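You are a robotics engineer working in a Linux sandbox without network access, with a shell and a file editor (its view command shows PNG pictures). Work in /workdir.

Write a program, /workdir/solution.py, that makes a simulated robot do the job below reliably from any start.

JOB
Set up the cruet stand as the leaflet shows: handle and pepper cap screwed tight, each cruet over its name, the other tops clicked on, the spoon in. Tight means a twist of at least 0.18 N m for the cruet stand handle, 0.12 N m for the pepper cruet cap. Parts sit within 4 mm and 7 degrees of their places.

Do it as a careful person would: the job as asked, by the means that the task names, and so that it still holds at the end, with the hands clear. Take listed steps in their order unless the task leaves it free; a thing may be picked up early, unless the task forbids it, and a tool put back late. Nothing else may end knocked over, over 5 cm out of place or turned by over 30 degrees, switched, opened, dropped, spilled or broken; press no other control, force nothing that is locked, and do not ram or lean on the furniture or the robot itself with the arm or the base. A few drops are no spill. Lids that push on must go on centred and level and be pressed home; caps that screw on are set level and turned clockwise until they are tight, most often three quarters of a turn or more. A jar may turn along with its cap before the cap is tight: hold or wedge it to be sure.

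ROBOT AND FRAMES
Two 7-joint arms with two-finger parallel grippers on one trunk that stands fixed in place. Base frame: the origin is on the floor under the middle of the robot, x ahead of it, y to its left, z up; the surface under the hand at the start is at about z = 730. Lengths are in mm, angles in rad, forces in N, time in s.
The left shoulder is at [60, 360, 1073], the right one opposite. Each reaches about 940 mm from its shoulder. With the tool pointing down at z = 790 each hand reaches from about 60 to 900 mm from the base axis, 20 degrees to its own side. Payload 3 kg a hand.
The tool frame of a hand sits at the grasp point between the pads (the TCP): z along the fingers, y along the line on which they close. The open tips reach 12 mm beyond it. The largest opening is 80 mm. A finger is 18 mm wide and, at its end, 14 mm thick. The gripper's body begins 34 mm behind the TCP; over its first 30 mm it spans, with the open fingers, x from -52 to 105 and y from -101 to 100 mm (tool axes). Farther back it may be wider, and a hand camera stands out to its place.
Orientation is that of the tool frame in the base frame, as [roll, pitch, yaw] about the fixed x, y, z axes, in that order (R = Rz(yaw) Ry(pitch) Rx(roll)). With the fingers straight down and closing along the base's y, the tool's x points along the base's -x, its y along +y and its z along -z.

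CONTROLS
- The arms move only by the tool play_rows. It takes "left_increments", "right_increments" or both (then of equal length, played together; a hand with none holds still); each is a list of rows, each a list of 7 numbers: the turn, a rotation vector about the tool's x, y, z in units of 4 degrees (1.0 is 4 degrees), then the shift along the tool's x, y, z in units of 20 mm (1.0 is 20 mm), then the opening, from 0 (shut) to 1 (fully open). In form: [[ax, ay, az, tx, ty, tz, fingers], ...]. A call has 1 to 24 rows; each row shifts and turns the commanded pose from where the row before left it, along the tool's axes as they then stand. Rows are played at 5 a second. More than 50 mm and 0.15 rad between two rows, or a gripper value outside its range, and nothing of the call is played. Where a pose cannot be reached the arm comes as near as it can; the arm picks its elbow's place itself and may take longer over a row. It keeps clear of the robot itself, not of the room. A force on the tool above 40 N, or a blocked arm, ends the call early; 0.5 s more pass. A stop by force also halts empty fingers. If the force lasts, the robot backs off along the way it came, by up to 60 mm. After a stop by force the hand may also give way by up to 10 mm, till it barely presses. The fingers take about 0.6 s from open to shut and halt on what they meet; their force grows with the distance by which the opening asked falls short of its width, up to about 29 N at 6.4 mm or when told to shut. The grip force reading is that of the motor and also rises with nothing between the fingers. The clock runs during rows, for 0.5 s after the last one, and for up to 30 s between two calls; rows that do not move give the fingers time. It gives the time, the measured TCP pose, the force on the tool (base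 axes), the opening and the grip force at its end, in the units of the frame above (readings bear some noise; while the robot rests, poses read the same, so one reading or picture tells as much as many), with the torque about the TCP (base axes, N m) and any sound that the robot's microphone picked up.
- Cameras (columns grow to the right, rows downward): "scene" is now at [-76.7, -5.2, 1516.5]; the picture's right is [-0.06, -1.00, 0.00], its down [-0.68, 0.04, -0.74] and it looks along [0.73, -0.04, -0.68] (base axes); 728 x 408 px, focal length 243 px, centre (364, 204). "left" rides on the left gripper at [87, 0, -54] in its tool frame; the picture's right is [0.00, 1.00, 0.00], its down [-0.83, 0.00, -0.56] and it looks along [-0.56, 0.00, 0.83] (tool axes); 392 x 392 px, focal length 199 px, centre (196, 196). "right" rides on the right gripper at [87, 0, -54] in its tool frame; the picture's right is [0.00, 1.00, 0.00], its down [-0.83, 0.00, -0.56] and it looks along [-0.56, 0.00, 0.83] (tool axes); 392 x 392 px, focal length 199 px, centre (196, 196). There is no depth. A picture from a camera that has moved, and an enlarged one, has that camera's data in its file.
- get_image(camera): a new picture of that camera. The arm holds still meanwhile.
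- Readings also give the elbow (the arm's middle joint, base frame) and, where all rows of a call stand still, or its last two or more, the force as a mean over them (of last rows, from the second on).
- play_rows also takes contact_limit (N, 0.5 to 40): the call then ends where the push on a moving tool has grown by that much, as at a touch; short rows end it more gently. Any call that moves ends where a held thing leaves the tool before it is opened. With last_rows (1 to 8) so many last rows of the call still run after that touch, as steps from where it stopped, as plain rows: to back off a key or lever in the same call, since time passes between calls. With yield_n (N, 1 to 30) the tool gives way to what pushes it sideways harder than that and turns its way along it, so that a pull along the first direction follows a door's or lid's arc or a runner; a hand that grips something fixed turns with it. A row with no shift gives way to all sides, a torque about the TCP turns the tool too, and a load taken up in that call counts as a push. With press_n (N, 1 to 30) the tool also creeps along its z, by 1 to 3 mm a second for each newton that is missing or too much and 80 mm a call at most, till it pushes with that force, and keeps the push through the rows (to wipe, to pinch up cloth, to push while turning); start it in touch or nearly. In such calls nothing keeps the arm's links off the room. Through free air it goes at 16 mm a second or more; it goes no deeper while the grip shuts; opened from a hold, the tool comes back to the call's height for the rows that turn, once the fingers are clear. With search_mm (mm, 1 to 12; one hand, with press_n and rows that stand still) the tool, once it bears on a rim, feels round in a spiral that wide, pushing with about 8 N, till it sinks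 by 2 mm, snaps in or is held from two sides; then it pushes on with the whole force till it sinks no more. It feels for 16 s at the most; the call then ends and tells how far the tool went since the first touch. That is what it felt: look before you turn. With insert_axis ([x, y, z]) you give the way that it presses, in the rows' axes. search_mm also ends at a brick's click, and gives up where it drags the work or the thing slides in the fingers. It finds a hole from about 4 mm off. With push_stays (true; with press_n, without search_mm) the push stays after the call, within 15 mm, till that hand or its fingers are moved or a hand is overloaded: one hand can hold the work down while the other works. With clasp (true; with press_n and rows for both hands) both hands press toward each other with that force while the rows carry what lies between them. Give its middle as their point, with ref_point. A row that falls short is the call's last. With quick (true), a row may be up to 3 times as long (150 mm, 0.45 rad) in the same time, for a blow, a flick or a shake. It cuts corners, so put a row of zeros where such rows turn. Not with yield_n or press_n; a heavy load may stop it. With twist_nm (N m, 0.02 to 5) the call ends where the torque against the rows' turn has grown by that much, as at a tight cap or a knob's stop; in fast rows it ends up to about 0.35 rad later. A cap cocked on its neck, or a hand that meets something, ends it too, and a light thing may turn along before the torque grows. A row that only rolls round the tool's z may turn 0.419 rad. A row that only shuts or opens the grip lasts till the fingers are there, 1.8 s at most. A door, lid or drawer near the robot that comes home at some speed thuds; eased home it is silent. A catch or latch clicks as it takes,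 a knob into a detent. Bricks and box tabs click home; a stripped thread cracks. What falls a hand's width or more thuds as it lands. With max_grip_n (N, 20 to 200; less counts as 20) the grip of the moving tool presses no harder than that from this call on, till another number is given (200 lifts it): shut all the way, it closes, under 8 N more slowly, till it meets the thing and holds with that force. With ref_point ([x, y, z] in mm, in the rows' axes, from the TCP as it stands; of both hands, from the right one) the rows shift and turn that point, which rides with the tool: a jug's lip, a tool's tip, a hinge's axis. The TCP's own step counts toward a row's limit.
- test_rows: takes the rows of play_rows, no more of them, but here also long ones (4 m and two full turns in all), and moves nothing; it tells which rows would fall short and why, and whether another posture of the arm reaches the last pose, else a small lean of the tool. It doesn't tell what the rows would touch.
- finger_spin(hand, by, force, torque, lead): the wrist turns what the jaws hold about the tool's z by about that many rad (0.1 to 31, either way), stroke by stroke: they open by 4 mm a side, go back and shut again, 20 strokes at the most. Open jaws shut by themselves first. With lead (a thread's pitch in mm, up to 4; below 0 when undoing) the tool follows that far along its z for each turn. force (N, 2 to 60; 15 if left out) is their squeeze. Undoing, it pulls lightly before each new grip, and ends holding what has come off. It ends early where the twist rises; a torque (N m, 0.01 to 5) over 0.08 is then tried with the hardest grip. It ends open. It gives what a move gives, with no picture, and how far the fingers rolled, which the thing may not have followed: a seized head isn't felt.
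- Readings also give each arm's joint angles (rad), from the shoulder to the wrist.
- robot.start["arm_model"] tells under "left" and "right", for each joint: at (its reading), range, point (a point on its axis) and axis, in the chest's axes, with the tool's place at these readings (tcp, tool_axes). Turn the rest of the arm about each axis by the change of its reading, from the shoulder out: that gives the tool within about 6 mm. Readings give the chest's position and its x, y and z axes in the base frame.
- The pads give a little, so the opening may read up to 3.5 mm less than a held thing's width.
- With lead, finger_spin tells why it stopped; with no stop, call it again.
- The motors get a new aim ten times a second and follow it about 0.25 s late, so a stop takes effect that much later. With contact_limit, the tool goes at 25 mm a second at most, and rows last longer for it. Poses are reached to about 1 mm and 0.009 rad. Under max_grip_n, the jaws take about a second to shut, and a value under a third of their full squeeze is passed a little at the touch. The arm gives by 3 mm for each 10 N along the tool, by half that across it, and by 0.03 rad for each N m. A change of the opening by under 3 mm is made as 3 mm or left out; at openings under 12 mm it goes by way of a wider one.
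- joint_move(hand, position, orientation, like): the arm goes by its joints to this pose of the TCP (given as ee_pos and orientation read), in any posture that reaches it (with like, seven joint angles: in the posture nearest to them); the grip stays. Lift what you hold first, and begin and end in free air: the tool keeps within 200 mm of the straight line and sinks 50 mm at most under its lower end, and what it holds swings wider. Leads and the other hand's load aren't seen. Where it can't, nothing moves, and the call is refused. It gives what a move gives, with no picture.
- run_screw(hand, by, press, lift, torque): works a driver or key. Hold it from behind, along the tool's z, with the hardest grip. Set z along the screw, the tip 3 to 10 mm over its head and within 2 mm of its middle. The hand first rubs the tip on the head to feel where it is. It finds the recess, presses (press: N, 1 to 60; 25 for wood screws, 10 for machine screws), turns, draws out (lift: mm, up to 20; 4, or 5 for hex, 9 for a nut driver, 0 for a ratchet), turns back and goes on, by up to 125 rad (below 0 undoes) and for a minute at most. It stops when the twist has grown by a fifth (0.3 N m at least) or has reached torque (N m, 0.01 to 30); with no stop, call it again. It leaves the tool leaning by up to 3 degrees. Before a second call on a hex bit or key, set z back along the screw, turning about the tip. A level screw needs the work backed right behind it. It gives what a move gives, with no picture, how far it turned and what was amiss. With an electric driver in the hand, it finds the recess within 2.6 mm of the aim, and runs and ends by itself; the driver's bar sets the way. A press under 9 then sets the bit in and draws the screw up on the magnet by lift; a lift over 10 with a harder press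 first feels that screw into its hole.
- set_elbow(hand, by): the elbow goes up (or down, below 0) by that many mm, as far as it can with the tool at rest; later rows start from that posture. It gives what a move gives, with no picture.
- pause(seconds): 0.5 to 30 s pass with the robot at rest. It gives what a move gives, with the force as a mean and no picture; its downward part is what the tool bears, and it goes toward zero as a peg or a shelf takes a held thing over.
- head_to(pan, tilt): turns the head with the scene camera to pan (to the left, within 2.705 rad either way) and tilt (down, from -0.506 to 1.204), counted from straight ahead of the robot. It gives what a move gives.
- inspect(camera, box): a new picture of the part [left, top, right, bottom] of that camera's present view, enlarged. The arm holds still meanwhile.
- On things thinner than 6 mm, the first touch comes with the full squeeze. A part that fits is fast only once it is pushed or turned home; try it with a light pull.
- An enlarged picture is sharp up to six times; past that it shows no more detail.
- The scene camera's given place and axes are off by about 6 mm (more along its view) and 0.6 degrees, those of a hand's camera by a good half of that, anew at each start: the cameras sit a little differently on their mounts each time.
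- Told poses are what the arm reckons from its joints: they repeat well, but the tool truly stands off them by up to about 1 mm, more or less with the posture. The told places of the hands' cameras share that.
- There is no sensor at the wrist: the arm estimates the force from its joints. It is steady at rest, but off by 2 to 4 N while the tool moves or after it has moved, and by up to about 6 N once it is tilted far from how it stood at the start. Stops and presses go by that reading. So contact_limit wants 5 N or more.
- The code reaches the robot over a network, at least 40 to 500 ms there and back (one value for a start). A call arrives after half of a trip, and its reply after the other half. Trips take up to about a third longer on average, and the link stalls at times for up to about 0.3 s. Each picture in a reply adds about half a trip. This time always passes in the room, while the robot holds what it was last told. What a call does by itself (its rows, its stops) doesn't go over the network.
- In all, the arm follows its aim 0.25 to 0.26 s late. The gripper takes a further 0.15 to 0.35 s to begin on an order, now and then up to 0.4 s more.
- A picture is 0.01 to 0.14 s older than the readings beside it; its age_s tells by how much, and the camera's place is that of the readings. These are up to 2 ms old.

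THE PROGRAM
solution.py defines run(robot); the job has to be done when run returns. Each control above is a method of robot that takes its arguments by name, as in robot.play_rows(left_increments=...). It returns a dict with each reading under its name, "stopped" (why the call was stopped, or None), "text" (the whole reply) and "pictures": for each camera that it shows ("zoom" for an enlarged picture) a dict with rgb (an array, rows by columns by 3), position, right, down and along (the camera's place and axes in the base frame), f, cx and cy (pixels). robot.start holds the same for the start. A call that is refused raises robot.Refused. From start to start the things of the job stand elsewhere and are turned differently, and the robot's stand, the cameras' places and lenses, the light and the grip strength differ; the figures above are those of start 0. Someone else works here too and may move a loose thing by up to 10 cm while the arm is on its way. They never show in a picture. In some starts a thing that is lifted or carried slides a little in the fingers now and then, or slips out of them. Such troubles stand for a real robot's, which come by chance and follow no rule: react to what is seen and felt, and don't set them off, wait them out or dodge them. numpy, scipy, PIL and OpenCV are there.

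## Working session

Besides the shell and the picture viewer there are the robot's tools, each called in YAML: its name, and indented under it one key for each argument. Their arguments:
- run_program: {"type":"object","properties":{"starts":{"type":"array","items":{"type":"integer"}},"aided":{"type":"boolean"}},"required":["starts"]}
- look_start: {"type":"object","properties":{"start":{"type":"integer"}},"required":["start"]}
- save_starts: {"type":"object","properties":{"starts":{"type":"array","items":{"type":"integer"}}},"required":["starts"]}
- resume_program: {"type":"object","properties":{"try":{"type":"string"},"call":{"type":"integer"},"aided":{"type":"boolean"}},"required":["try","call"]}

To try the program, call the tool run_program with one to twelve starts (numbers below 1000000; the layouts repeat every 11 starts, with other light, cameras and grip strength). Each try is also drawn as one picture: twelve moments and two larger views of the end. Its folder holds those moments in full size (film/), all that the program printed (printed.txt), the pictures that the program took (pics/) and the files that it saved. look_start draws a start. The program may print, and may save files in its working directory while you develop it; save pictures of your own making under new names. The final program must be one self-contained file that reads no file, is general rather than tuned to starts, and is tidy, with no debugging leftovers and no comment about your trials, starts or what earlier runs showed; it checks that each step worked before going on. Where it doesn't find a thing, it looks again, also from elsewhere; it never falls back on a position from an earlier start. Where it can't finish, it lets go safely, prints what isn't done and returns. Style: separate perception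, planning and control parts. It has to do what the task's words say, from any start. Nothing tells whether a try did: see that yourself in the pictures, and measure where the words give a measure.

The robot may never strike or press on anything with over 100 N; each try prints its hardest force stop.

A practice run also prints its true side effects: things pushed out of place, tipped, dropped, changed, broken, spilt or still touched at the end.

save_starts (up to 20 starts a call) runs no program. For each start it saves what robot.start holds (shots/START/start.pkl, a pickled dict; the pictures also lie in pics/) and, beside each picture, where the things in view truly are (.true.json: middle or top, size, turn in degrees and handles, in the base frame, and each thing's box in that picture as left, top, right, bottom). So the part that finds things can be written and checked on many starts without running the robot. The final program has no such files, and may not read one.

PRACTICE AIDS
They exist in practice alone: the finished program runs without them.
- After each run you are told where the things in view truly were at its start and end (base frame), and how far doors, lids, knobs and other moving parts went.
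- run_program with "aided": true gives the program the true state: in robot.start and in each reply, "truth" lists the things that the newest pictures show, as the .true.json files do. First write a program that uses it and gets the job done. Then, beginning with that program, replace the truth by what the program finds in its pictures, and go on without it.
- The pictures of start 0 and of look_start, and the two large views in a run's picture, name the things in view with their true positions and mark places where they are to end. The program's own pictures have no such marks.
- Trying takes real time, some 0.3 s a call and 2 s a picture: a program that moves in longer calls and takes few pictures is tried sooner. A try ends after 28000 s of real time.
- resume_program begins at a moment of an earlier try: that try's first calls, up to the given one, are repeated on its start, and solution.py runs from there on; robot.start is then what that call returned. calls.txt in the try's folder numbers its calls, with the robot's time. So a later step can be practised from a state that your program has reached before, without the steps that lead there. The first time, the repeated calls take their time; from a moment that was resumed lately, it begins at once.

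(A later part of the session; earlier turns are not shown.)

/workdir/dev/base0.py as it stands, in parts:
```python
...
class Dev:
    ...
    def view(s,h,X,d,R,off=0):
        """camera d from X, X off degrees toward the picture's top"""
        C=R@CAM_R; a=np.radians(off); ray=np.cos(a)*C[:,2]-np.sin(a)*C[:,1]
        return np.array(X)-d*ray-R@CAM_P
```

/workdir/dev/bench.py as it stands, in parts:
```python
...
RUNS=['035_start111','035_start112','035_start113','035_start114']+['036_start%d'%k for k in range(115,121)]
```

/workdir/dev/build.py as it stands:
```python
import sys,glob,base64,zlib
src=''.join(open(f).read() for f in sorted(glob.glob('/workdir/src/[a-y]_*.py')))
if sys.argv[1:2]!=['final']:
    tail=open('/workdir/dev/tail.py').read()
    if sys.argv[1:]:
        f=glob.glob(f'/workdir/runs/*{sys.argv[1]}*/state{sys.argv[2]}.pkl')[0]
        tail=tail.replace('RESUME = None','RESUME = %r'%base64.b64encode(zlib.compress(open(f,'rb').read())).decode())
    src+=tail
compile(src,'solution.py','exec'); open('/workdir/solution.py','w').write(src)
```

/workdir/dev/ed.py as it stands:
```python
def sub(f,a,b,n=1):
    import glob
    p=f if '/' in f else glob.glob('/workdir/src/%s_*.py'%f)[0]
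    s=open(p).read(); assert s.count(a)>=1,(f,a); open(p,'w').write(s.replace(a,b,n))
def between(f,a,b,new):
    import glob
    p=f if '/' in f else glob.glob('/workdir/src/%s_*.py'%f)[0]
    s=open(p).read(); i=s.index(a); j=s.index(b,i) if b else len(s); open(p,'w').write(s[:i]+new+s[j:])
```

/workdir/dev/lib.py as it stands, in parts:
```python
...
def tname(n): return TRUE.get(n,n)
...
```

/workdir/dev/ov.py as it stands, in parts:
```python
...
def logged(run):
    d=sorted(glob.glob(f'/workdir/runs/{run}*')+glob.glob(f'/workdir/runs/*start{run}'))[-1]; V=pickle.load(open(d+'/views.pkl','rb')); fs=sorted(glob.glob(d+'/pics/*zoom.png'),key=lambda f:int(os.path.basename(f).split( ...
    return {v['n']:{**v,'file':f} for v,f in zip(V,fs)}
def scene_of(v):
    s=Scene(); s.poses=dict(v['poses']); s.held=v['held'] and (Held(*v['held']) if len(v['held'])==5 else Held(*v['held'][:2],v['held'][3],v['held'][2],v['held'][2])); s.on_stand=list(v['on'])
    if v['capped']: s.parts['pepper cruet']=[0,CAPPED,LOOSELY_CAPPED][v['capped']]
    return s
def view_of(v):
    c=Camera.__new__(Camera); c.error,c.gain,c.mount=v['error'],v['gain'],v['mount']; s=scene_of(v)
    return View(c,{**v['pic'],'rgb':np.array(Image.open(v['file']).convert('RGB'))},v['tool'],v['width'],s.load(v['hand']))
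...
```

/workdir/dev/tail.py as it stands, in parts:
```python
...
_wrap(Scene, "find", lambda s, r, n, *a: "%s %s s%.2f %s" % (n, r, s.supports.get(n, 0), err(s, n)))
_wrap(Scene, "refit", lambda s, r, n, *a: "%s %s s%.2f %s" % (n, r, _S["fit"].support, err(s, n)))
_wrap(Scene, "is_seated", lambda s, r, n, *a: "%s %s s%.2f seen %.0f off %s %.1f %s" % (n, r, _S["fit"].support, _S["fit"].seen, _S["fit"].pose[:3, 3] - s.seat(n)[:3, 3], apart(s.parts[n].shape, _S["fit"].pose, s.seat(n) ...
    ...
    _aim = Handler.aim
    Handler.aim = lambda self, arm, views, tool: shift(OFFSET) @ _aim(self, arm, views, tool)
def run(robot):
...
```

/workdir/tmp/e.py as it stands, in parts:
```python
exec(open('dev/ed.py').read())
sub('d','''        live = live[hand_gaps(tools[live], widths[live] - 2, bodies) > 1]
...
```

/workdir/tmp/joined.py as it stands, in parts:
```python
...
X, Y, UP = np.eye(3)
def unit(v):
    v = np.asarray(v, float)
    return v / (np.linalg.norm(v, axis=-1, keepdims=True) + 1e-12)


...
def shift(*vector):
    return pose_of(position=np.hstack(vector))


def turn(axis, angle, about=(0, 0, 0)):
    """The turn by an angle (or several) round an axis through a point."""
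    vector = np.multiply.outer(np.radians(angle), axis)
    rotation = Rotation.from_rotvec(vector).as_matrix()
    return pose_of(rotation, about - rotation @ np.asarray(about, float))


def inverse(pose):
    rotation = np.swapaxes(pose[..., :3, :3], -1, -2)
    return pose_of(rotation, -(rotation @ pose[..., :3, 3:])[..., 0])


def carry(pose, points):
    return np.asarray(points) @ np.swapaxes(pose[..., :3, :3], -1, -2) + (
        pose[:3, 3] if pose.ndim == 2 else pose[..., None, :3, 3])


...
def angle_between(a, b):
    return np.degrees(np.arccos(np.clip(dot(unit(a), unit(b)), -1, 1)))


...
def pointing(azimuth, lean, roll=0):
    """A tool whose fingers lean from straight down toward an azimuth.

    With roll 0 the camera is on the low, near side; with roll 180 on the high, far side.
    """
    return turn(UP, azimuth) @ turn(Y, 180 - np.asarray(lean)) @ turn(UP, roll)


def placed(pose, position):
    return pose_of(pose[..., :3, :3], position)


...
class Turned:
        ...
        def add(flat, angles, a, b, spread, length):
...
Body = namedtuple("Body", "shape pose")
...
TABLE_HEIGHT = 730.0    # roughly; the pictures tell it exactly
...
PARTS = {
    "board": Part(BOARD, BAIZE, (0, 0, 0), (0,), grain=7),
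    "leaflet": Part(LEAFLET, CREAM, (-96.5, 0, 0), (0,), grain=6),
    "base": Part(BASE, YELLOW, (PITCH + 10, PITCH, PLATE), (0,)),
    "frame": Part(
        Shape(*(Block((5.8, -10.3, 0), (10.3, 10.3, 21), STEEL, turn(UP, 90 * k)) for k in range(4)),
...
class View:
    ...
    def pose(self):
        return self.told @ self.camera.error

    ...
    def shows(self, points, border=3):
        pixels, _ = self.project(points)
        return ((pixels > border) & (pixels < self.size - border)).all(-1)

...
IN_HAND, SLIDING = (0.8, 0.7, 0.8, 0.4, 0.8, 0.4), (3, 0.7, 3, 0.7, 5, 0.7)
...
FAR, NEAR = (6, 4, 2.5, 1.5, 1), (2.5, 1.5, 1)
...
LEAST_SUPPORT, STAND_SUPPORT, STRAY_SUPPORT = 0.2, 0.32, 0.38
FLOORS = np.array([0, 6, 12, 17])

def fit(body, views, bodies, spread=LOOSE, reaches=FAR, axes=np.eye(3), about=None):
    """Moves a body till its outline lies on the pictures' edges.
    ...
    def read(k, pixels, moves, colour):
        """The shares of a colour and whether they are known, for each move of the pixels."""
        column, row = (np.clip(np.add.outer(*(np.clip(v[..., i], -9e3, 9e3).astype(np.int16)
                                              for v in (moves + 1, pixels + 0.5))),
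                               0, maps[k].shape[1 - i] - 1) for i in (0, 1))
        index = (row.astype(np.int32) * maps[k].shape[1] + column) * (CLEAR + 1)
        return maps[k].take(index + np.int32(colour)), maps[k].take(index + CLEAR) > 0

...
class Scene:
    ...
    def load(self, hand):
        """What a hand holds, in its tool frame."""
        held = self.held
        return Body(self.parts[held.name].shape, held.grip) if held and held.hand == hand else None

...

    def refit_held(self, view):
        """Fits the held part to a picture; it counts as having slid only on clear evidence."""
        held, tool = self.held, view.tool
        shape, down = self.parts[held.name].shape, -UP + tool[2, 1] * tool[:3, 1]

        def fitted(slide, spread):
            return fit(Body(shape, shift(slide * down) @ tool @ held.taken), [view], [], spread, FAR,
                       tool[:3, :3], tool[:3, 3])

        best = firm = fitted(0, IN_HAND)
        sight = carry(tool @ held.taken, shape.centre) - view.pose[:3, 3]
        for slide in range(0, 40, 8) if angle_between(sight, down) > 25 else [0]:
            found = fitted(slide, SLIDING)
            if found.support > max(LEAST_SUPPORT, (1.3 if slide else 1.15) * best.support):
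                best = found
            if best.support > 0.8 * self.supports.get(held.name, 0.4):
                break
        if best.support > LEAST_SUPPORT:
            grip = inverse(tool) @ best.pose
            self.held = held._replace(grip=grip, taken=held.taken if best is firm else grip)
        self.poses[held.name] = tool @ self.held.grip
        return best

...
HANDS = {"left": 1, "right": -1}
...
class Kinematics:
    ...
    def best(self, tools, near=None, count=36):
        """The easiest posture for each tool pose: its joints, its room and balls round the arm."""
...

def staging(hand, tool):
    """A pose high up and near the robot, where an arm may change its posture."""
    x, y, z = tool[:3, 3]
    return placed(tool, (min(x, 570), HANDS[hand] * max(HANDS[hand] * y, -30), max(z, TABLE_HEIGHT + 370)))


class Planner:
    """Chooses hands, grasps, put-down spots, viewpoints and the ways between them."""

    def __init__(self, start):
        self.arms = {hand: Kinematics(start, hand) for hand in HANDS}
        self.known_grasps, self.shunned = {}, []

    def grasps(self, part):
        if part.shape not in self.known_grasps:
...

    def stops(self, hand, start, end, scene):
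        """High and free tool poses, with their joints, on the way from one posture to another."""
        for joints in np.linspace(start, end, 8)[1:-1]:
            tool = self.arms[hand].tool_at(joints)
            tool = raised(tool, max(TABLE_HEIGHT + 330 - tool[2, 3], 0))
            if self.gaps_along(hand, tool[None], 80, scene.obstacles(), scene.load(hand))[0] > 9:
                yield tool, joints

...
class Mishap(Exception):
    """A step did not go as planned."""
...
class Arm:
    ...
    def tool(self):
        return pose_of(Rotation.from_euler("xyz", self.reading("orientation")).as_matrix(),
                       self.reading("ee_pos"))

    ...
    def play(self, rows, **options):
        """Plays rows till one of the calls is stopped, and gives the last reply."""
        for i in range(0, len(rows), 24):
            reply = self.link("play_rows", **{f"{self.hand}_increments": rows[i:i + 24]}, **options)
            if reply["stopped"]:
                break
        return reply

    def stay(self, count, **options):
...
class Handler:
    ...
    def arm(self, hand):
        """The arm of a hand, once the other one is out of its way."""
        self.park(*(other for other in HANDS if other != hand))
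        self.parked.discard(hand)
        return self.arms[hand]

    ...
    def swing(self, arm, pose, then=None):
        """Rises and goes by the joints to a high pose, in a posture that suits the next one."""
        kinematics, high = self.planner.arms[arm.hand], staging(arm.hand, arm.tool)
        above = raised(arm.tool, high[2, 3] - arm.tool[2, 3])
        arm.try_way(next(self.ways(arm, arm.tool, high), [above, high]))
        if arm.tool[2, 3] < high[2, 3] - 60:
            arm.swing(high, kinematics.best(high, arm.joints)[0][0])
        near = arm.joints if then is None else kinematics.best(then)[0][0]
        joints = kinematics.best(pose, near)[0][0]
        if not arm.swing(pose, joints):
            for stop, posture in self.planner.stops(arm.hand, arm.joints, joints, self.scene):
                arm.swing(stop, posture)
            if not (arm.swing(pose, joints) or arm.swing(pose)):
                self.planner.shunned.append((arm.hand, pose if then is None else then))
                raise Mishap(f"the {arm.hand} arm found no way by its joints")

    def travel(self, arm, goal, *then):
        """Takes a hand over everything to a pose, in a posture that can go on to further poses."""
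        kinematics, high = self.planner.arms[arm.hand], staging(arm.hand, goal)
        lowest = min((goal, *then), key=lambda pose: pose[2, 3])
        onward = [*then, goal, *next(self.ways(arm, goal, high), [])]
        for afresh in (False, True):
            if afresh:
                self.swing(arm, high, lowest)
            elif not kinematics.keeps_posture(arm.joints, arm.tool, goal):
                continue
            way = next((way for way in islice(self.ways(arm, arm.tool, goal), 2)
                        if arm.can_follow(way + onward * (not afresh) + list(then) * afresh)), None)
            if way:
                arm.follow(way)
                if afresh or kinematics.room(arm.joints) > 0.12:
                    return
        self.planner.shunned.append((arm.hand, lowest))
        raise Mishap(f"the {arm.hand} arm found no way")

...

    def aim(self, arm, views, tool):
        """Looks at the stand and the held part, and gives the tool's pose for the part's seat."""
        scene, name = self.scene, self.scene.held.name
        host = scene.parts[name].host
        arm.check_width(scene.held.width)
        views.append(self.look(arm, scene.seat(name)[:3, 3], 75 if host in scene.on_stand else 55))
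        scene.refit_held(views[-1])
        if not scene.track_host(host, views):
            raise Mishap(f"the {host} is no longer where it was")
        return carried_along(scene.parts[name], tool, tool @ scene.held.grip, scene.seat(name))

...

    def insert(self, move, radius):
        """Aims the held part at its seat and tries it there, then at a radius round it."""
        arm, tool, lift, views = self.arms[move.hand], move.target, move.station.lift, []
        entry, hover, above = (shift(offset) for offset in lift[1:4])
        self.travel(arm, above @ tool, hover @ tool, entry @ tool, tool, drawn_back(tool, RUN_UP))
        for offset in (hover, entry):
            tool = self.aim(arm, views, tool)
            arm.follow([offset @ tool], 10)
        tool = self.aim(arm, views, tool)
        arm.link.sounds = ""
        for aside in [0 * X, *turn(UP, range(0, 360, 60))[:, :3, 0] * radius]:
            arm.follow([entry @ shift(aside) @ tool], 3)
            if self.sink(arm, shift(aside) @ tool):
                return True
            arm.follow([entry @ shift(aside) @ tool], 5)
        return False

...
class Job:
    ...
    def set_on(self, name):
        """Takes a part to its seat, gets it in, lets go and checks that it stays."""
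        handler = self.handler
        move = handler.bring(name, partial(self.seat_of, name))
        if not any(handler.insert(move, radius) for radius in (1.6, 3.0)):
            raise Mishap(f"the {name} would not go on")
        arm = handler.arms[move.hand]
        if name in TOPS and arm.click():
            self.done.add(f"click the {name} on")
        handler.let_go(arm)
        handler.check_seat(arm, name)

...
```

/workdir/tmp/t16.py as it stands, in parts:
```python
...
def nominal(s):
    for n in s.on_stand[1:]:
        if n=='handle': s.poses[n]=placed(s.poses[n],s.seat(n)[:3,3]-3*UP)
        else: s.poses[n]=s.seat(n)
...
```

View /workdir/tmp/a.png

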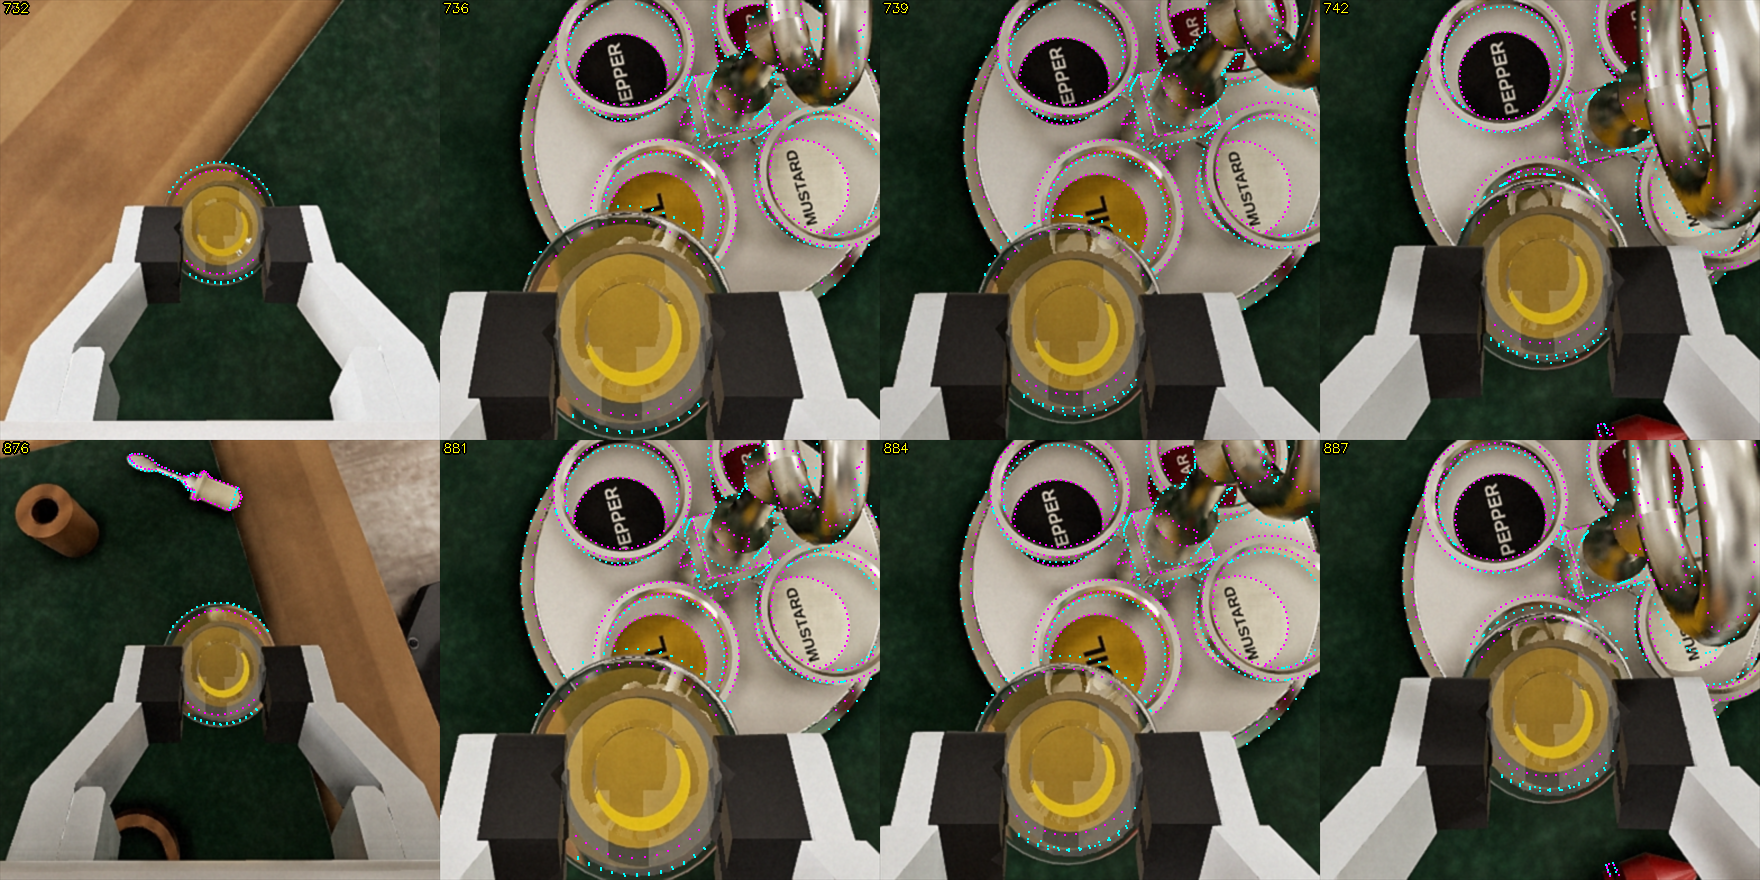

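```bash
cd /workdir; export OMP_NUM_THREADS=1 OPENBLAS_NUM_THREADS=1; cat > tmp/t32.py <<'E'
exec(open('dev/bench.py').read())
out=[]
for r in RUNS[int(sys.argv[1])::2]:
    Lg=logged(r); d=sorted(glob.glob(f'/workdir/runs/{r}*'))[-1]; last=None; nominal=None; fresh=False; had=set()
    for l in open(d+'/log.txt'):
        if l.startswith('    look'): last=int(l.split()[1])
        elif l.startswith('reach_for'): fresh=True
        elif l.startswith(('recover','!!!')): nominal=None
        elif l.startswith('   refit_held'):
            v=Lg[last]; s=scene_of(v); w=view_of(v); h=s.held; shape=s.parts[h.name].shape; tool=w.tool
            if fresh: nominal=h.taken; fresh=False; k=0; key=(h.name,tuple((nominal[:3,3]/8).round())); new=key not in had; had.add(key)
            if nominal is None or not new or k>4: continue
            k+=1; down=-UP+tool[2,1]*tool[:3,1]
            sight=carry(tool@nominal,shape.centre)-w.pose[:3,3]; row=dict(run=r[-3:],n=last,name=h.name,k=k,axis=angle_between(sight,(tool@nominal)[:3,2]),grav=angle_between(sight,down),usual=s.supports.get(h.name,0))
            for tag,taken in (('none',nominal),('down6',inverse(tool)@shift(-6*down)@tool@nominal),('turn7',turn(Y,7)@nominal)):
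                f=lambda slide,spread: fit(Body(shape,shift(slide*down)@tool@taken),[w],[],spread,FAR,tool[:3,:3],tool[:3,3])
                fs=[f(0,IN_HAND),f(0,SLIDING),f(8,SLIDING)]
                row[tag]=[(x.support,x.seen,np.linalg.norm(x.pose[:3,3]-(tool@nominal)[:3,3]),angle_between(x.pose[:3,2],(tool@nominal)[:3,2])) for x in fs]
            out.append(row)
pickle.dump(out,open('tmp/slides%s.pkl'%sys.argv[1],'wb'))
E
python tmp/t32.py 0 & python tmp/t32.py 1; wait
cat > tmp/t33.py <<'E'
import pickle,numpy as np
R=pickle.load(open('tmp/slides0.pkl','rb'))+pickle.load(open('tmp/slides1.pkl','rb')); print(len(R))
for r in R:
    a,b,c=r['none']; best=max((b,c))
    if best[0]>1.1*a[0] and best[2]>2 or a[2]>2.5: print(r['run'],r['n'],'%-16s'%r['name'],r['k'],'axis %3.0f grav %3.0f'%(r['axis'],r['grav']),' | '.join('%.2f %3.0f %4.1fmm %4.1f°'%x for x in r['none']))
for tag in ('down6','turn7'):
  for n in sorted({r['name'] for r in R}):
    S=[r for r in R if r['name']==n]; ratio=np.array([max(r[tag][1:])[0]/max(r[tag][0][0],.01) for r in S]); e0=np.array([r[tag][0][2] for r in S]); e1=np.array([max(r[tag][1:])[2] for r in S]); drop=np.array([r[tag][0][0]/max(r['none'][0][0],.01) for r in S])
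    print(tag,'%-16s'%n,len(S),'ratio',np.percentile(ratio,(20,50,80)).round(2),'firm err',np.percentile(e0,(50,80)).round(1),'slide err',np.percentile(e1,(50,80)).round(1),'drop',np.percentile(drop,(20,50,80)).round(2))
E
python tmp/t33.py
```

```text
420
111 257 handle           1 axis  61 grav  27 0.45 145  0.3mm  0.3° | 0.53 136  2.6mm  3.7° | 0.52 154  8.2mm  0.7°
111 413 pepper cap       2 axis 126 grav  54 0.33  97  0.2mm  0.0° | 0.37  88  2.3mm  4.4° | 0.27 154  6.2mm  3.9°
111 499 pepper cruet     4 axis 136 grav  44 0.29 389  2.5mm  0.4° | 0.31 385  5.9mm  2.0° | 0.28 407 12.0mm  3.4°
113 660 oil cruet        1 axis 177 grav   3 0.56 111  1.6mm  0.5° | 0.60 111  4.9mm  1.9° | 0.64 115 10.3mm  2.5°
113 664 oil cruet        2 axis 177 grav   3 0.45 108  1.4mm  0.4° | 0.50 109  4.3mm  1.1° | 0.56 114 10.0mm  1.9°
113 667 oil cruet        3 axis 177 grav   4 0.33 108  2.0mm  0.6° | 0.38 112  4.1mm  1.3° | 0.48 113 10.3mm  1.9°
113 670 oil cruet        4 axis 177 grav   4 0.35 105  1.3mm  0.4° | 0.45 109  3.8mm  0.9° | 0.51 110  9.7mm  1.7°
115 331 handle           4 axis  46 grav 134 0.07 114  1.2mm  0.1° | 0.11 114  2.1mm  0.8° | 0.15 126  7.3mm  1.1°
115 666 oil cruet        2 axis 177 grav   4 0.38 101  1.5mm  0.4° | 0.43 102  3.5mm  0.7° | 0.47 109  8.7mm  0.8°
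115 669 oil cruet        3 axis 176 grav   4 0.35 108  1.2mm  0.2° | 0.42 108  3.7mm  0.6° | 0.49 110  9.0mm  0.8°
115 711 vinegar cruet    1 axis 175 grav   5 0.35 101  0.6mm  0.2° | 0.37 112  3.3mm  2.6° | 0.40 103  7.6mm  0.5°
115 715 vinegar cruet    2 axis 174 grav   6 0.45  75  2.4mm  0.7° | 0.48 124  7.0mm  3.2° | 0.59  93  8.6mm  1.5°
115 718 vinegar cruet    3 axis 174 grav   6 0.43 100  2.9mm  1.0° | 0.47 126  6.5mm  3.5° | 0.48 140  8.7mm  3.2°
115 1124 spoon            3 axis 144 grav  36 0.44  64  0.9mm  0.1° | 0.48  59  2.1mm  1.1° | 0.46  65  5.3mm  0.3°
117 264 handle           1 axis 161 grav  73 0.31 256  0.4mm  0.3° | 0.36 262  6.9mm  3.9° | 0.29 255  9.3mm  3.4°
117 434 pepper cruet     1 axis 167 grav  13 0.38 206  1.4mm  0.9° | 0.43 193  2.3mm  3.4° | 0.39 208  5.6mm  2.1°
117 441 pepper cruet     2 axis 167 grav   9 0.42 214  0.8mm  0.4° | 0.50 185  2.5mm  3.7° | 0.44 200  6.2mm  2.8°
117 583 pepper cruet     4 axis 133 grav  47 0.31 392  3.0mm  0.9° | 0.33 395  4.1mm  1.8° | 0.29 386 12.5mm  8.9°
117 620 oil cruet        1 axis 177 grav   4 0.49 109  1.7mm  0.5° | 0.60 118  6.6mm  4.0° | 0.62 113  9.1mm  2.0°
117 630 oil cruet        4 axis 176 grav   8 0.40 109  1.9mm  0.6° | 0.41 118  6.1mm  4.1° | 0.45 118 10.1mm  2.4°
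117 666 vinegar cruet    1 axis 177 grav   3 0.49 104  1.0mm  0.3° | 0.51 110  3.9mm  1.6° | 0.56 110  8.6mm  1.6°
117 670 vinegar cruet    2 axis 177 grav   3 0.49 107  1.5mm  0.5° | 0.47 108  3.6mm  1.6° | 0.59 110  9.1mm  1.9°
117 825 oil stopper      1 axis 165 grav  67 0.46  98  0.9mm  0.0° | 0.54  86  3.6mm  4.3° | 0.29 116 10.2mm  1.3°
117 829 oil stopper      2 axis 166 grav  11 0.57  93  0.5mm  0.3° | 0.65  88  2.8mm  2.4° | 0.64  98  5.5mm  1.5°
117 832 oil stopper      3 axis 166 grav  11 0.53  95  0.6mm  0.3° | 0.62  96  3.6mm  1.8° | 0.64  98  6.3mm  1.4°
117 929 vinegar stopper  3 axis 156 grav  24 0.44  77  0.4mm  0.1° | 0.51  75  3.1mm  3.4° | 0.41  80  4.4mm  4.8°
119 835 oil cruet        2 axis 177 grav   4 0.51 113  2.7mm  0.8° | 0.49 125  7.4mm  4.6° | 0.49 117 11.6mm  2.8°
119 838 oil cruet        3 axis 177 grav   4 0.47 113  2.7mm  0.8° | 0.41 110  3.3mm  1.4° | 0.37 117 10.8mm  2.0°
119 1074 oil stopper      1 axis 165 grav  67 0.58 108  1.0mm  0.3° | 0.70  95  4.3mm  3.0° | 0.68 104  5.7mm  0.7°
112 307 handle           3 axis  60 grav 120 0.19  96  0.7mm  0.2° | 0.24  86  2.5mm  0.4° | 0.20 114  6.3mm  1.2°
112 608 pepper cruet     4 axis 135 grav  45 0.24 391  2.2mm  0.4° | 0.26 380  5.2mm  2.2° | 0.33 379 13.5mm  7.6°
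114 445 pepper cruet     1 axis 168 grav  78 0.32 270  1.1mm  0.9° | 0.45 210  4.0mm  4.6° | 0.30 316  8.6mm  5.4°
114 452 pepper cruet     2 axis 168 grav  10 0.47 275  2.8mm  1.2° | 0.55 208  6.1mm  5.3° | 0.51 213  6.5mm  4.2°
114 501 pepper cap       2 axis 132 grav  48 0.44  68  0.6mm  0.2° | 0.54  71  2.3mm  5.6° | 0.40  79  6.6mm  3.2°
114 549 pepper cruet     1 axis 132 grav  48 0.33 409  0.3mm  0.3° | 0.37 402  2.3mm  3.9° | 0.33 411  6.5mm  1.7°
114 646 oil cruet        1 axis 100 grav  10 0.36 328  1.9mm  0.7° | 0.43 342  2.4mm  6.8° | 0.38 340  3.2mm  6.5°
114 650 oil cruet        2 axis 101 grav  18 0.33 335  1.2mm  0.8° | 0.52 341  3.3mm  7.4° | 0.50 340  3.4mm  7.5°
114 683 oil cruet        2 axis 177 grav   3 0.48  93  0.9mm  0.1° | 0.49  93  1.9mm  0.3° | 0.54  93  9.0mm  0.6°
114 884 oil stopper      4 axis 177 grav   3 0.49  71  1.1mm  0.0° | 0.59  81  4.2mm  3.5° | 0.46  68  5.9mm  2.2°
114 928 vinegar stopper  2 axis 166 grav  14 0.55  83  0.5mm  0.2° | 0.70  76  3.9mm  5.3° | 0.70  81  8.1mm  2.5°
114 931 vinegar stopper  3 axis 166 grav   9 0.48  83  0.8mm  0.3° | 0.55  81  2.0mm  3.6° | 0.59  79  7.9mm  2.2°
114 934 vinegar stopper  4 axis 166 grav   9 0.54  81  0.7mm  0.3° | 0.64  81  3.9mm  4.2° | 0.68  81  8.1mm  2.0°
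116 205 frame            4 axis 146 grav  35 0.63 918  2.5mm  0.4° | 0.63 917  2.7mm  0.5° | 0.63 917  2.7mm  0.5°
116 490 pepper cruet     1 axis 169 grav  79 0.32 184  1.3mm  0.8° | 0.41 136  3.2mm  2.9° | 0.23 220  8.9mm  3.4°
116 495 pepper cruet     2 axis 170 grav   7 0.37 191  4.5mm  1.5° | 0.59 123  8.4mm  4.7° | 0.56 145 10.8mm  4.9°
116 677 oil cruet        2 axis 176 grav   5 0.42 105  2.2mm  0.7° | 0.56 118  6.8mm  4.3° | 0.58 117  9.3mm  1.8°
116 680 oil cruet        3 axis 176 grav   9 0.34 102  1.8mm  0.5° | 0.47 111  5.7mm  3.5° | 0.52 115  8.6mm  0.9°
116 732 vinegar cruet    4 axis 176 grav   5 0.47 110  0.7mm  0.2° | 0.49 119  4.3mm  3.6° | 0.55 115  8.7mm  1.3°
118 269 pepper cruet     1 axis 167 grav  13 0.35 260  1.7mm  0.7° | 0.47 200  4.8mm  4.3° | 0.40 200  8.1mm  4.0°
118 620 pepper cruet     3 axis 132 grav  47 0.34 396  1.8mm  0.3° | 0.38 401  5.8mm  0.1° | 0.29 414 11.3mm  5.7°
118 724 vinegar cruet    2 axis 177 grav   3 0.42  98  3.2mm  1.0° | 0.49  98  4.0mm  0.8° | 0.53 100  8.8mm  1.9°
118 727 vinegar cruet    3 axis 177 grav   3 0.35  95  2.6mm  0.8° | 0.39  98  3.5mm  0.6° | 0.43 100  8.9mm  1.7°
118 730 vinegar cruet    4 axis 177 grav   2 0.42  98  1.9mm  0.6° | 0.45  98  2.7mm  0.8° | 0.48  98  8.1mm  2.0°
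118 1760 spoon            1 axis 154 grav  69 0.39  80  0.3mm  0.0° | 0.51  75  5.7mm  8.1° | 0.37  80  3.2mm  3.5°
120 440 handle           1 axis  48 grav  40 0.40 142  0.2mm  0.0° | 0.42 146  1.5mm  0.5° | 0.46 152  8.5mm  0.0°
120 453 handle           4 axis  48 grav 132 0.28  88  0.2mm  0.0° | 0.31  94  2.2mm  0.9° | 0.29  99  4.3mm  1.9°
120 732 oil cruet        1 axis 176 grav   4 0.50 109  1.7mm  0.5° | 0.55 125  6.9mm  5.1° | 0.62 119  9.8mm  3.9°
120 736 oil cruet        2 axis 176 grav   4 0.50 111  2.5mm  0.8° | 0.45 151  7.7mm  5.6° | 0.61 122 10.1mm  4.4°
120 739 oil cruet        3 axis 176 grav   5 0.44 109  2.3mm  0.7° | 0.37 152  7.8mm  5.7° | 0.53 115  9.7mm  2.0°
120 742 oil cruet        4 axis 176 grav   9 0.36 113  2.7mm  0.8° | 0.44 123  7.2mm  5.3° | 0.50 115  9.3mm  1.4°
120 767 oil cruet        5 axis 176 grav   4 0.48 111  2.3mm  0.7° | 0.43 160  7.7mm  5.5° | 0.61 120 10.3mm  2.4°
120 949 vinegar cruet    2 axis 174 grav   5 0.42  98  0.8mm  0.2° | 0.43  99  1.9mm  2.1° | 0.48 100  8.3mm  0.9°
120 952 vinegar cruet    3 axis 174 grav   6 0.37  98  0.4mm  0.0° | 0.39  99  2.1mm  2.2° | 0.41 101  7.9mm  0.7°
120 955 vinegar cruet    4 axis 174 grav   6 0.37  98  0.5mm  0.1° | 0.39 100  1.1mm  1.4° | 0.43 102  9.0mm  0.4°
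down6 frame            42 ratio [1.01 1.02 1.04] firm err [1.6 2. ] slide err [1.2 1.5] drop [0.96 0.99 0.99]
down6 handle           52 ratio [1.07 1.16 1.47] firm err [5.4 6. ] slide err [2.4 4.5] drop [0.73 0.89 0.99]
down6 mustard cruet    30 ratio [1.11 1.15 1.2 ] firm err [3.6 4.1] slide err [2.4 2.8] drop [0.83 0.87 0.91]
down6 mustard lid      22 ratio [1.08 1.24 1.31] firm err [4.4 4.6] slide err [0.9 2.2] drop [0.76 0.8  0.95]
down6 oil cruet        38 ratio [1.03 1.09 1.2 ] firm err [5.9 6.2] slide err [5.3 6.4] drop [0.91 0.98 1.08]
down6 oil stopper      24 ratio [1.29 1.38 1.93] firm err [5.3 5.6] slide err [2.3 3.2] drop [0.62 0.72 0.77]
down6 pepper cap       40 ratio [1.28 1.64 1.96] firm err [4.9 5.8] slide err [1.7 3.2] drop [0.54 0.66 0.82]
down6 pepper cruet     90 ratio [1.05 1.19 1.33] firm err [5.5 5.7] slide err [3.  4.4] drop [0.78 0.87 0.99]
down6 spoon            24 ratio [1.67 2.03 2.86] firm err [5.4 5.6] slide err [1.9 2.5] drop [0.4  0.47 0.6 ]
down6 vinegar cruet    28 ratio [1.03 1.08 1.28] firm err [5.9 6.1] slide err [5.  6.3] drop [0.83 0.94 1.03]
down6 vinegar stopper  30 ratio [1.13 1.28 1.6 ] firm err [4.5 5.4] slide err [2. 3.] drop [0.63 0.84 0.93]
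turn7 frame            42 ratio [1.08 1.11 1.14] firm err [1.4 2. ] slide err [1.2 1.4] drop [0.88 0.91 0.93]
turn7 handle           52 ratio [1.01 1.09 1.23] firm err [5.8 6.8] slide err [2.4 6.8] drop [0.83 0.93 1.08]
turn7 mustard cruet    30 ratio [1.   1.   1.02] firm err [7.8 8.4] slide err [7.5 8.2] drop [0.99 1.01 1.01]
turn7 mustard lid      22 ratio [1.04 1.06 1.1 ] firm err [1.6 2.2] slide err [0.9 2.4] drop [0.94 0.95 0.97]
turn7 oil cruet        38 ratio [1.12 1.28 1.5 ] firm err [7.3 8.1] slide err [10.5 12.1] drop [0.72 0.79 0.91]
turn7 oil stopper      24 ratio [1.05 1.1  1.18] firm err [3.3 4.4] slide err [3.6 5.5] drop [0.87 0.93 0.97]
turn7 pepper cap       40 ratio [0.99 1.07 1.15] firm err [1.9 2.1] slide err [1.4 2.1] drop [0.86 0.94 1.03]
turn7 pepper cruet     90 ratio [1.06 1.17 1.28] firm err [5.9 8.9] slide err [2.8 6.5] drop [0.79 0.86 0.95]
turn7 spoon            24 ratio [1.08 1.14 1.24] firm err [6.2 6.6] slide err [4.5 6. ] drop [0.77 0.85 1.02]
turn7 vinegar cruet    28 ratio [1.17 1.32 1.53] firm err [6.7 7.6] slide err [ 9.1 10.3] drop [0.64 0.77 0.89]
turn7 vinegar stopper  30 ratio [1.03 1.17 1.39] firm err [2.2 2.9] slide err [1.7 3.3] drop [0.73 0.87 1.  ]
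```

```bash
cd /workdir; export OMP_NUM_THREADS=1 OPENBLAS_NUM_THREADS=1; cat > tmp/t34.py <<'E'
exec(open('dev/bench.py').read())
out=[]
for r in RUNS[int(sys.argv[1])::2]:
    Lg=logged(r); d=sorted(glob.glob(f'/workdir/runs/{r}*'))[-1]; last=None; nominal=None; fresh=False; ins=False; ks=sorted(Lg)
    for l in open(d+'/log.txt'):
        if l.startswith('    look'): last=int(l.split()[1])
        elif l.startswith('reach_for'): fresh=True; ins=False
        elif l.startswith('insert'): ins=not ins; k=0
        elif l.startswith(('recover','!!!')): nominal=None
        elif l.startswith('   refit_held'):
            v=Lg[last]; s=scene_of(v); h=s.held
            if fresh: nominal=h.taken; fresh=False
            if nominal is None or not ins: continue
            k+=1
            if k!=3: continue
            w=view_of(v); shape=s.parts[h.name].shape; tool=w.tool; host=s.parts[h.name].host
            t,th=v['truth'].get(tname(h.name)),v['truth'].get(tname(host))
            if not t or not th: continue
            he=carry(s.poses[host],PARTS[host].shape.centre)-th['centre']
            sight=carry(tool@nominal,shape.centre)-w.pose[:3,3]; row=dict(run=r[-3:],n=last,name=h.name,axis=angle_between(sight,(tool@nominal)[:3,2]),tilt=t['tilt'],e=[])
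            for sp in (0.01,0.3,0.6,1):
                P=fit(Body(shape,tool@nominal),[w],[],np.array(IN_HAND)*sp,FAR,tool[:3,:3],tool[:3,3]).pose
                e=carry(P,PARTS[h.name].shape.centre)-t['centre']-he
                row['e'].append(e@tool[:3,:3]*0+[e@unit(np.cross(tool[:3,1],UP)),e@tool[:3,1],e[2]])
            out.append(row)
pickle.dump(out,open('tmp/aims%s.pkl'%sys.argv[1],'wb'))
E
python tmp/t34.py 0 & python tmp/t34.py 1; wait
cat > tmp/t35.py <<'E'
import pickle,numpy as np
np.set_printoptions(suppress=True,linewidth=200,precision=1)
R=pickle.load(open('tmp/aims0.pkl','rb'))+pickle.load(open('tmp/aims1.pkl','rb')); print(len(R))
for n in sorted({r['name'] for r in R}):
  for ax in (0,1):
    S=[r for r in R if r['name']==n and (r['axis']>158)==ax]
    if S: E=np.array([r['e'] for r in S]); print('%-16s'%n,'axial' if ax else 'side ',len(S),'rms fwd',np.sqrt((E[...,0]**2).mean(0)),'mean',E[...,0].mean(0),'rms side',np.sqrt((E[...,1]**2).mean(0)),'z',np.sqrt((E[...,2]**2).mean(0)),'tilts',[r['tilt'] for r in S])
E
python tmp/t35.py
```

```text
85
frame            side  9 rms fwd [0.7 0.9 1.  1. ] mean [-0.2 -0.8 -0.9 -0.9] rms side [0.4 0.2 0.2 0.2] z [2.7 2.3 2.2 2.2] tilts [0, 0, 0, 1, 0, 0, 0, 0, 0]
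frame            axial 1 rms fwd [0.2 0.2 0.3 0.4] mean [ 0.2 -0.2 -0.3 -0.4] rms side [1.  1.3 1.3 1.4] z [1.9 2.4 2.7 2.9] tilts [0]
handle           side  8 rms fwd [1.3 1.2 1.1 1.1] mean [ 0.1 -0.  -0.2 -0.4] rms side [0.7 0.7 0.5 0.8] z [1.6 1.6 1.5 1.4] tilts [4, 1, 0, 3, 1, 0, 1, 0]
handle           axial 2 rms fwd [0.3 0.3 0.2 0.2] mean [-0.3 -0.3 -0.2 -0.2] rms side [0.3 0.4 0.7 0.9] z [0.4 0.4 0.5 0.7] tilts [4, 0]
mustard cruet    axial 7 rms fwd [1.  0.9 0.8 0.8] mean [ 0.2  0.  -0.1 -0.1] rms side [0.8 0.6 0.4 0.4] z [1.7 1.7 1.6 1.5] tilts [0, 0, 0, 1, 0, 0, 1]
mustard lid      axial 6 rms fwd [0.7 0.7 0.7 0.8] mean [-0.4 -0.5 -0.5 -0.5] rms side [0.5 0.5 0.5 0.5] z [1.2 1.1 1.  0.9] tilts [0, 1, 5, 0, 0, 1]
oil cruet        axial 11 rms fwd [1.1 0.9 0.5 0.5] mean [ 0.9  0.7  0.3 -0. ] rms side [0.8 0.8 0.8 0.8] z [1.1 1.1 1.1 1.1] tilts [3, 3, 2, 1, 5, 1, 1, 4, 0, 6, 4]
oil stopper      side  1 rms fwd [0.2 0.2 0.3 0.3] mean [-0.2 -0.2 -0.3 -0.3] rms side [1.3 1.1 0.8 0.3] z [1.3 1.3 1.2 1.1] tilts [1]
oil stopper      axial 5 rms fwd [0.9 1.  1.2 1.3] mean [-0.3 -0.4 -0.4 -0.5] rms side [1.2 1.1 0.9 0.7] z [2.3 2.3 2.2 2.2] tilts [2, 4, 1, 1, 1]
pepper cap       side  10 rms fwd [0.8 0.7 0.7 0.7] mean [0.1 0.2 0.2 0.3] rms side [0.6 0.6 0.6 0.7] z [0.5 0.5 0.5 0.6] tilts [0, 0, 1, 0, 0, 0, 5, 0, 5, 0]
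pepper cruet     axial 7 rms fwd [0.7 0.6 0.6 0.7] mean [-0.2 -0.1  0.1  0.2] rms side [0.5 0.5 0.6 0.6] z [0.8 0.8 0.7 0.6] tilts [0, 0, 0, 1, 1, 1, 0]
spoon            side  5 rms fwd [1.  0.9 0.8 0.7] mean [-0.9 -0.8 -0.6 -0.5] rms side [0.7 0.6 0.6 0.6] z [1.  1.1 1.2 1.3] tilts [1, 0, 0, 0, 0]
vinegar cruet    side  1 rms fwd [0.7 0.4 0.2 0.3] mean [-0.7 -0.4 -0.2 -0.3] rms side [0.1 0.1 0.1 0.1] z [1.  0.9 0.7 0.6] tilts [0]
vinegar cruet    axial 6 rms fwd [1.5 1.4 1.1 1. ] mean [1.2 1.  0.6 0.4] rms side [0.7 0.7 0.8 0.8] z [1.  1.  1.1 1. ] tilts [1, 0, 1, 0, 1, 0]
vinegar stopper  side  5 rms fwd [0.8 0.8 0.6 0.6] mean [-0.2 -0.2 -0.2 -0.4] rms side [0.9 0.9 0.9 0.8] z [1.3 1.2 1.  0.9] tilts [0, 3, 1, 0, 0]
vinegar stopper  axial 1 rms fwd [1.7 1.9 2.2 2.3] mean [-1.7 -1.9 -2.2 -2.3] rms side [0.  0.  0.1 0.1] z [1.8 1.8 1.7 1.6] tilts [5]
```

```bash
cd /workdir; export OMP_NUM_THREADS=1 OPENBLAS_NUM_THREADS=1; cat > tmp/t36.py <<'E'
import sys; sys.path.insert(0,'dev'); from lib import *
g=load(); globals().update(g)
st=pickle.load(open('shots/0/start.pkl','rb')); P=Planner(st); K=P.arms['right']
for y in (-90,-15,60):
    print('goal',y,*K.best(placed(pointing(35.5,90,180),(737,y,858)))[:2])
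    for x in (570,630,690):
        print(x,[ '%.2f'%K.best(placed(pointing(35.5,90,180),(x,yy,z)))[1][0] for z in (1100,1150) for yy in (-15,-90,-180,-270)])
    break
E
python tmp/t36.py; grep -h REFUSED runs/03[56]*/log.txt | sed 's/.*nothing moved//' | sort | uniq -c | sort -k1nr | head -40
```

```text
goal -90 [[-0.52  1.1   0.89  1.84  2.51  0.8  -0.4 ]] [0.36]
570 ['-0.23', '-0.04', '0.21', '0.37', '-0.22', '0.01', '0.27', '0.40']
630 ['-0.15', '0.03', '0.26', '0.48', '-0.14', '0.08', '0.30', '0.52']
690 ['-0.06', '0.10', '0.31', '0.51', '-0.03', '0.14', '0.35', '0.53']
      4  {'hand': 'left', 'position': [570.0, 14.620595457144933, 1100.0], 'orientation': [3.141592653589793, -0.5585053606381853, 0.0], 'like': [-0.8622477414521281, 0.18029635192015425, 1.5515064594219905, 2.1086821815337706, -0.8185503863964332, 0.7236723416592352, -1.9458081081081082]}
      3  {'hand': 'left', 'position': [520.0, 200.0, 1130.0], 'orientation': [3.141592653589793, 2.220446049250313e-16, 3.141592653589793], 'like': [-0.2539606671628807, -0.26095157201136965, 0.53998704214336, 2.161178765472444, 0.14230810829497412, 1.2089515968491034, 0.22028702702702718]}
      2  [ 570.    -6.5 1100. ] [-0.8  0.2  1.5  2.1 -0.8  0.7 -1.9]
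      2  [ 570.   -14.7 1100. ] [-0.4 -0.1  1.   2.4  3.1  0.8  0.1]
      2  [ 570.   -15.6 1100. ] [-0.4 -0.1  1.   2.4  3.1  0.8  0.1]
      2  [ 570.   -90.4 1100. ] [-0.5 -0.3  1.   2.5  2.9  0.9  0.4]
      2  [ 570.   -90.8 1100. ] [-0.5 -0.3  1.   2.5  2.9  0.9  0.4]
      2  {'hand': 'left', 'position': [570.0, -30.0, 1100.0], 'orientation': [3.1370397610577765, -0.8630549267513206, 0.5270547379752386], 'like': [1.2912417175631783, 0.2177270668142512, -0.4899289336544472, 1.8893192406136685, -0.8898021727941672, 1.0358677515375394, -1.326923783783784]}
      2  {'hand': 'left', 'position': [570.0, 14.620595457144933, 1100.0], 'orientation': [3.141592653589793, -0.5585053606381853, 0.0]}
      2  {'hand': 'left', 'position': [570.0, 149.63930943758606, 1100.0], 'orientation': [3.1370742799947884, -0.8622455747369343, -1.8306611532379409], 'like': [-0.9978314415387274, 0.12268016579778127, 1.1743631720700947, 2.048514139769267, 0.7925310805580548, 1.2590797917390617, 1.148613513513514]}
      2  {'hand': 'right', 'position': [570.0, 8.8260090931549, 1100.0], 'orientation': [-3.1403735394673076, 0.9830282831744617, -2.478937468209338], 'like': [0.5440428555143406, 0.11299192578879573, 0.20213266929272827, 1.9517764327873643, 2.4328187535532635, -0.12651831233785815, -2.409971351351351]}
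      1  [ 570.    -4.1 1100. ] [-0.5  0.2  1.3  2.3 -2.3  1.2 -0.7]
      1  [ 570.    67.5 1100. ] [-0.1 -0.1  0.7  2.3 -0.4  0.5 -2.3]
      1  [ 570.   -14.7 1100. ] []
      1  [ 570.   -15.6 1100. ] []
      1  [ 570.   -90.4 1100. ] []
      1  [ 570.   -90.8 1100. ] []
      1  [ 570.   30. 1100.] [ 0.7  0.3  0.2  1.7 -1.   1.3 -1.2]
      1  [ 570.   30. 1100.] [-0.2  0.1  0.9  2.  -0.7  0.7 -1.9]
      1  [ 570.   30. 1100.] [-0.6  0.9  1.6  1.8 -0.9  1.1 -3.2]
      1  [ 570.  -120.5 1100. ] [-0.1 -0.2  0.5  2.4 -0.3  0.5 -2.4]
      1  [ 570.  -30. 1100.] [-0.7  0.6  1.5  1.9 -0.6  0.9 -3.2]
      1  {'hand': 'left', 'position': [520.0, 200.0, 1130.0], 'orientation': [3.141592653589793, 2.220446049250313e-16, 3.141592653589793], 'like': [0.5627362609786957, -0.22673018880473764, -0.21128930371636825, 2.163091369577781, -0.050587332744484945, 1.2007866732230976, 0.37500810810810803]}
      1  {'hand': 'left', 'position': [570.0, -30.0, 1100.0], 'orientation': [3.1370397610577765, -0.8630549267513206, 0.5270547379752386]}
      1  {'hand': 'left', 'position': [570.0, 117.20778103724007, 1100.0], 'orientation': [3.141592653589793, -0.5585053606381853, 0.0], 'like': [-0.08844157439028244, -0.1898710129795408, 0.5445764905270926, 2.3553063858044854, -0.32912421800880465, 0.4672568866583733, -2.409971351351351]}
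      1  {'hand': 'left', 'position': [570.0, 117.26544212453202, 1100.0], 'orientation': [3.141592653589793, -0.5585053606381853, 0.0], 'like': [-0.08783619907536222, -0.18988055528315287, 0.5438798184639254, 2.3553934372309593, -0.3292620881624161, 0.46723603665199254, -2.409971351351351]}
      1  {'hand': 'left', 'position': [570.0, 149.63930943758606, 1100.0], 'orientation': [3.1370742799947884, -0.8622455747369343, -1.8306611532379409]}
```

```bash
cd /workdir; export OMP_NUM_THREADS=1 OPENBLAS_NUM_THREADS=1; python - <<'E'
exec(open('dev/ed.py').read())
between('d','def staging(hand, tool):','class Planner:','')
sub('d',"""    def stops(self, hand""","""    def staging(self, hand, tool):
        \"\"\"A pose high up, near the robot and easy to reach, where an arm may change its posture.\"\"\"
        (x, y, z), side = tool[:3, 3], HANDS[hand]
        poses = placed(tool, [(min(x, 570), side * max(side * y, least), max(z, TABLE_HEIGHT + 370))
                              for least in (-30, 60, 150, 240)])
        return poses[np.minimum(self.arms[hand].best(poses)[1], 0.25).argmax()]

    def stops(self, hand""")
sub('f',"staging(arm.hand, arm.tool)","self.planner.staging(arm.hand, arm.tool)")
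sub('f',"staging(arm.hand, goal)","self.planner.staging(arm.hand, goal)")
between('c',"    def refit_held(self, view):",None,'''    def refit_held(self, view, evidence=CLEAR_EVIDENCE):
        """Fits the held part to a picture.  It counts as having slid only if that fits better by a
        factor, and never when it is seen along its axis, where a slide hardly shows.
        """
        held, tool = self.held, view.tool
        shape, down = self.parts[held.name].shape, -UP + tool[2, 1] * tool[:3, 1]
        pose = tool @ held.taken

        def fitted(slide, spread):
            return fit(Body(shape, shift(slide * down) @ pose), [view], [], spread, FAR,
                       tool[:3, :3], tool[:3, 3])

        best = firm = fitted(0, IN_HAND)
        sight = unit(carry(pose, shape.centre) - view.pose[:3, 3])
        for slide in range(0, 40, 8) if abs(sight @ pose[:3, 2]) < 0.92 else ():
            found = fitted(slide, SLIDING)
            if found.support > max(LEAST_SUPPORT, evidence * best.support):
                best = found
            if best.support > 0.8 * self.supports.get(held.name, 0.4) or angle_between(sight, down) < 25:
                break
        if best.support > LEAST_SUPPORT:
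            grip = inverse(tool) @ best.pose
            self.held = held._replace(grip=grip, taken=held.taken if best is firm else grip)
        self.poses[held.name] = tool @ self.held.grip
        return best
''')
sub('c',"FLOORS = np","CLEAR_EVIDENCE, SOME_EVIDENCE = 1.35, 1.15\nFLOORS = np")
sub('f',"def aim(self, arm, views, tool):","def aim(self, arm, views, tool, evidence):")
sub('f',"scene.refit_held(views[-1])","scene.refit_held(views[-1], evidence)")
sub('f',"def insert(self, move, radius):","def insert(self, move, radius, evidence):")
sub('f',"self.aim(arm, views, tool)","self.aim(arm, views, tool, evidence)",2)
sub('g',"if not any(handler.insert(move, radius) for radius in (1.6, 3.0)):","if not (handler.insert(move, 1.6, CLEAR_EVIDENCE) or handler.insert(move, 3.0, SOME_EVIDENCE)):")
sub('e',"""            if reply["stopped"]:
                break
        return reply
""","""            if "left the tool" in (reply["stopped"] or ""):
                raise Mishap(f"the {self.hand} hand lost what it held")
            if reply["stopped"]:
                break
        return reply
""")
E
grep -n "self.parked, self.close_ups" src/*; grep -n "_aim" dev/tail.py; sed -i 's/lambda self, arm, views, tool: shift(OFFSET) @ _aim(self, arm, views, tool)/lambda self, *a: shift(OFFSET) @ _aim(self, *a)/' dev/tail.py; sed -i 's/^_wrap(Scene, "refit", /_wrap(Scene, "looks_otherwise", lambda s, r, *a: "TRUE" * bool(r))\n&/' dev/tail.py; python dev/build.py; for L in 1 2; do python tmp/p1.py $L 2>&1 | tail -4 | cut -c1-200; done
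```

```text
src/f_handling.py:19:        self.parked, self.close_ups = set(), []
78:    _aim = Handler.aim
79:    Handler.aim = lambda self, arm, views, tool: shift(OFFSET) @ _aim(self, arm, views, tool)
   mustard lid r h-0 az43 l59 r180 -> az-0 l20 r0 SPOT [814. -52.] t90 [7. 6.] 14s
   mustard lid r h16 az56 l18 r180 -> az-14 l100 r180  [4. 5.] 3s
      press ('left', 'az-59 l90 r180')
   spoon r h59 az-63 l3 r0 -> az-14 l90 r180  [6. 5.] 5s
   mustard lid r h19 az90 l20 r0 -> az-30 l70 r180  [12.  4.] 5s
      press ('right', 'az0 l90 r180')
   spoon r h28 az144 l25 r0 -> az90 l25 r0 SPOT [615.  45.] t95 [5. 8.] 13s
   spoon r h56 az90 l5 r0 -> az0 l90 r180  [5. 4.] 3s
```

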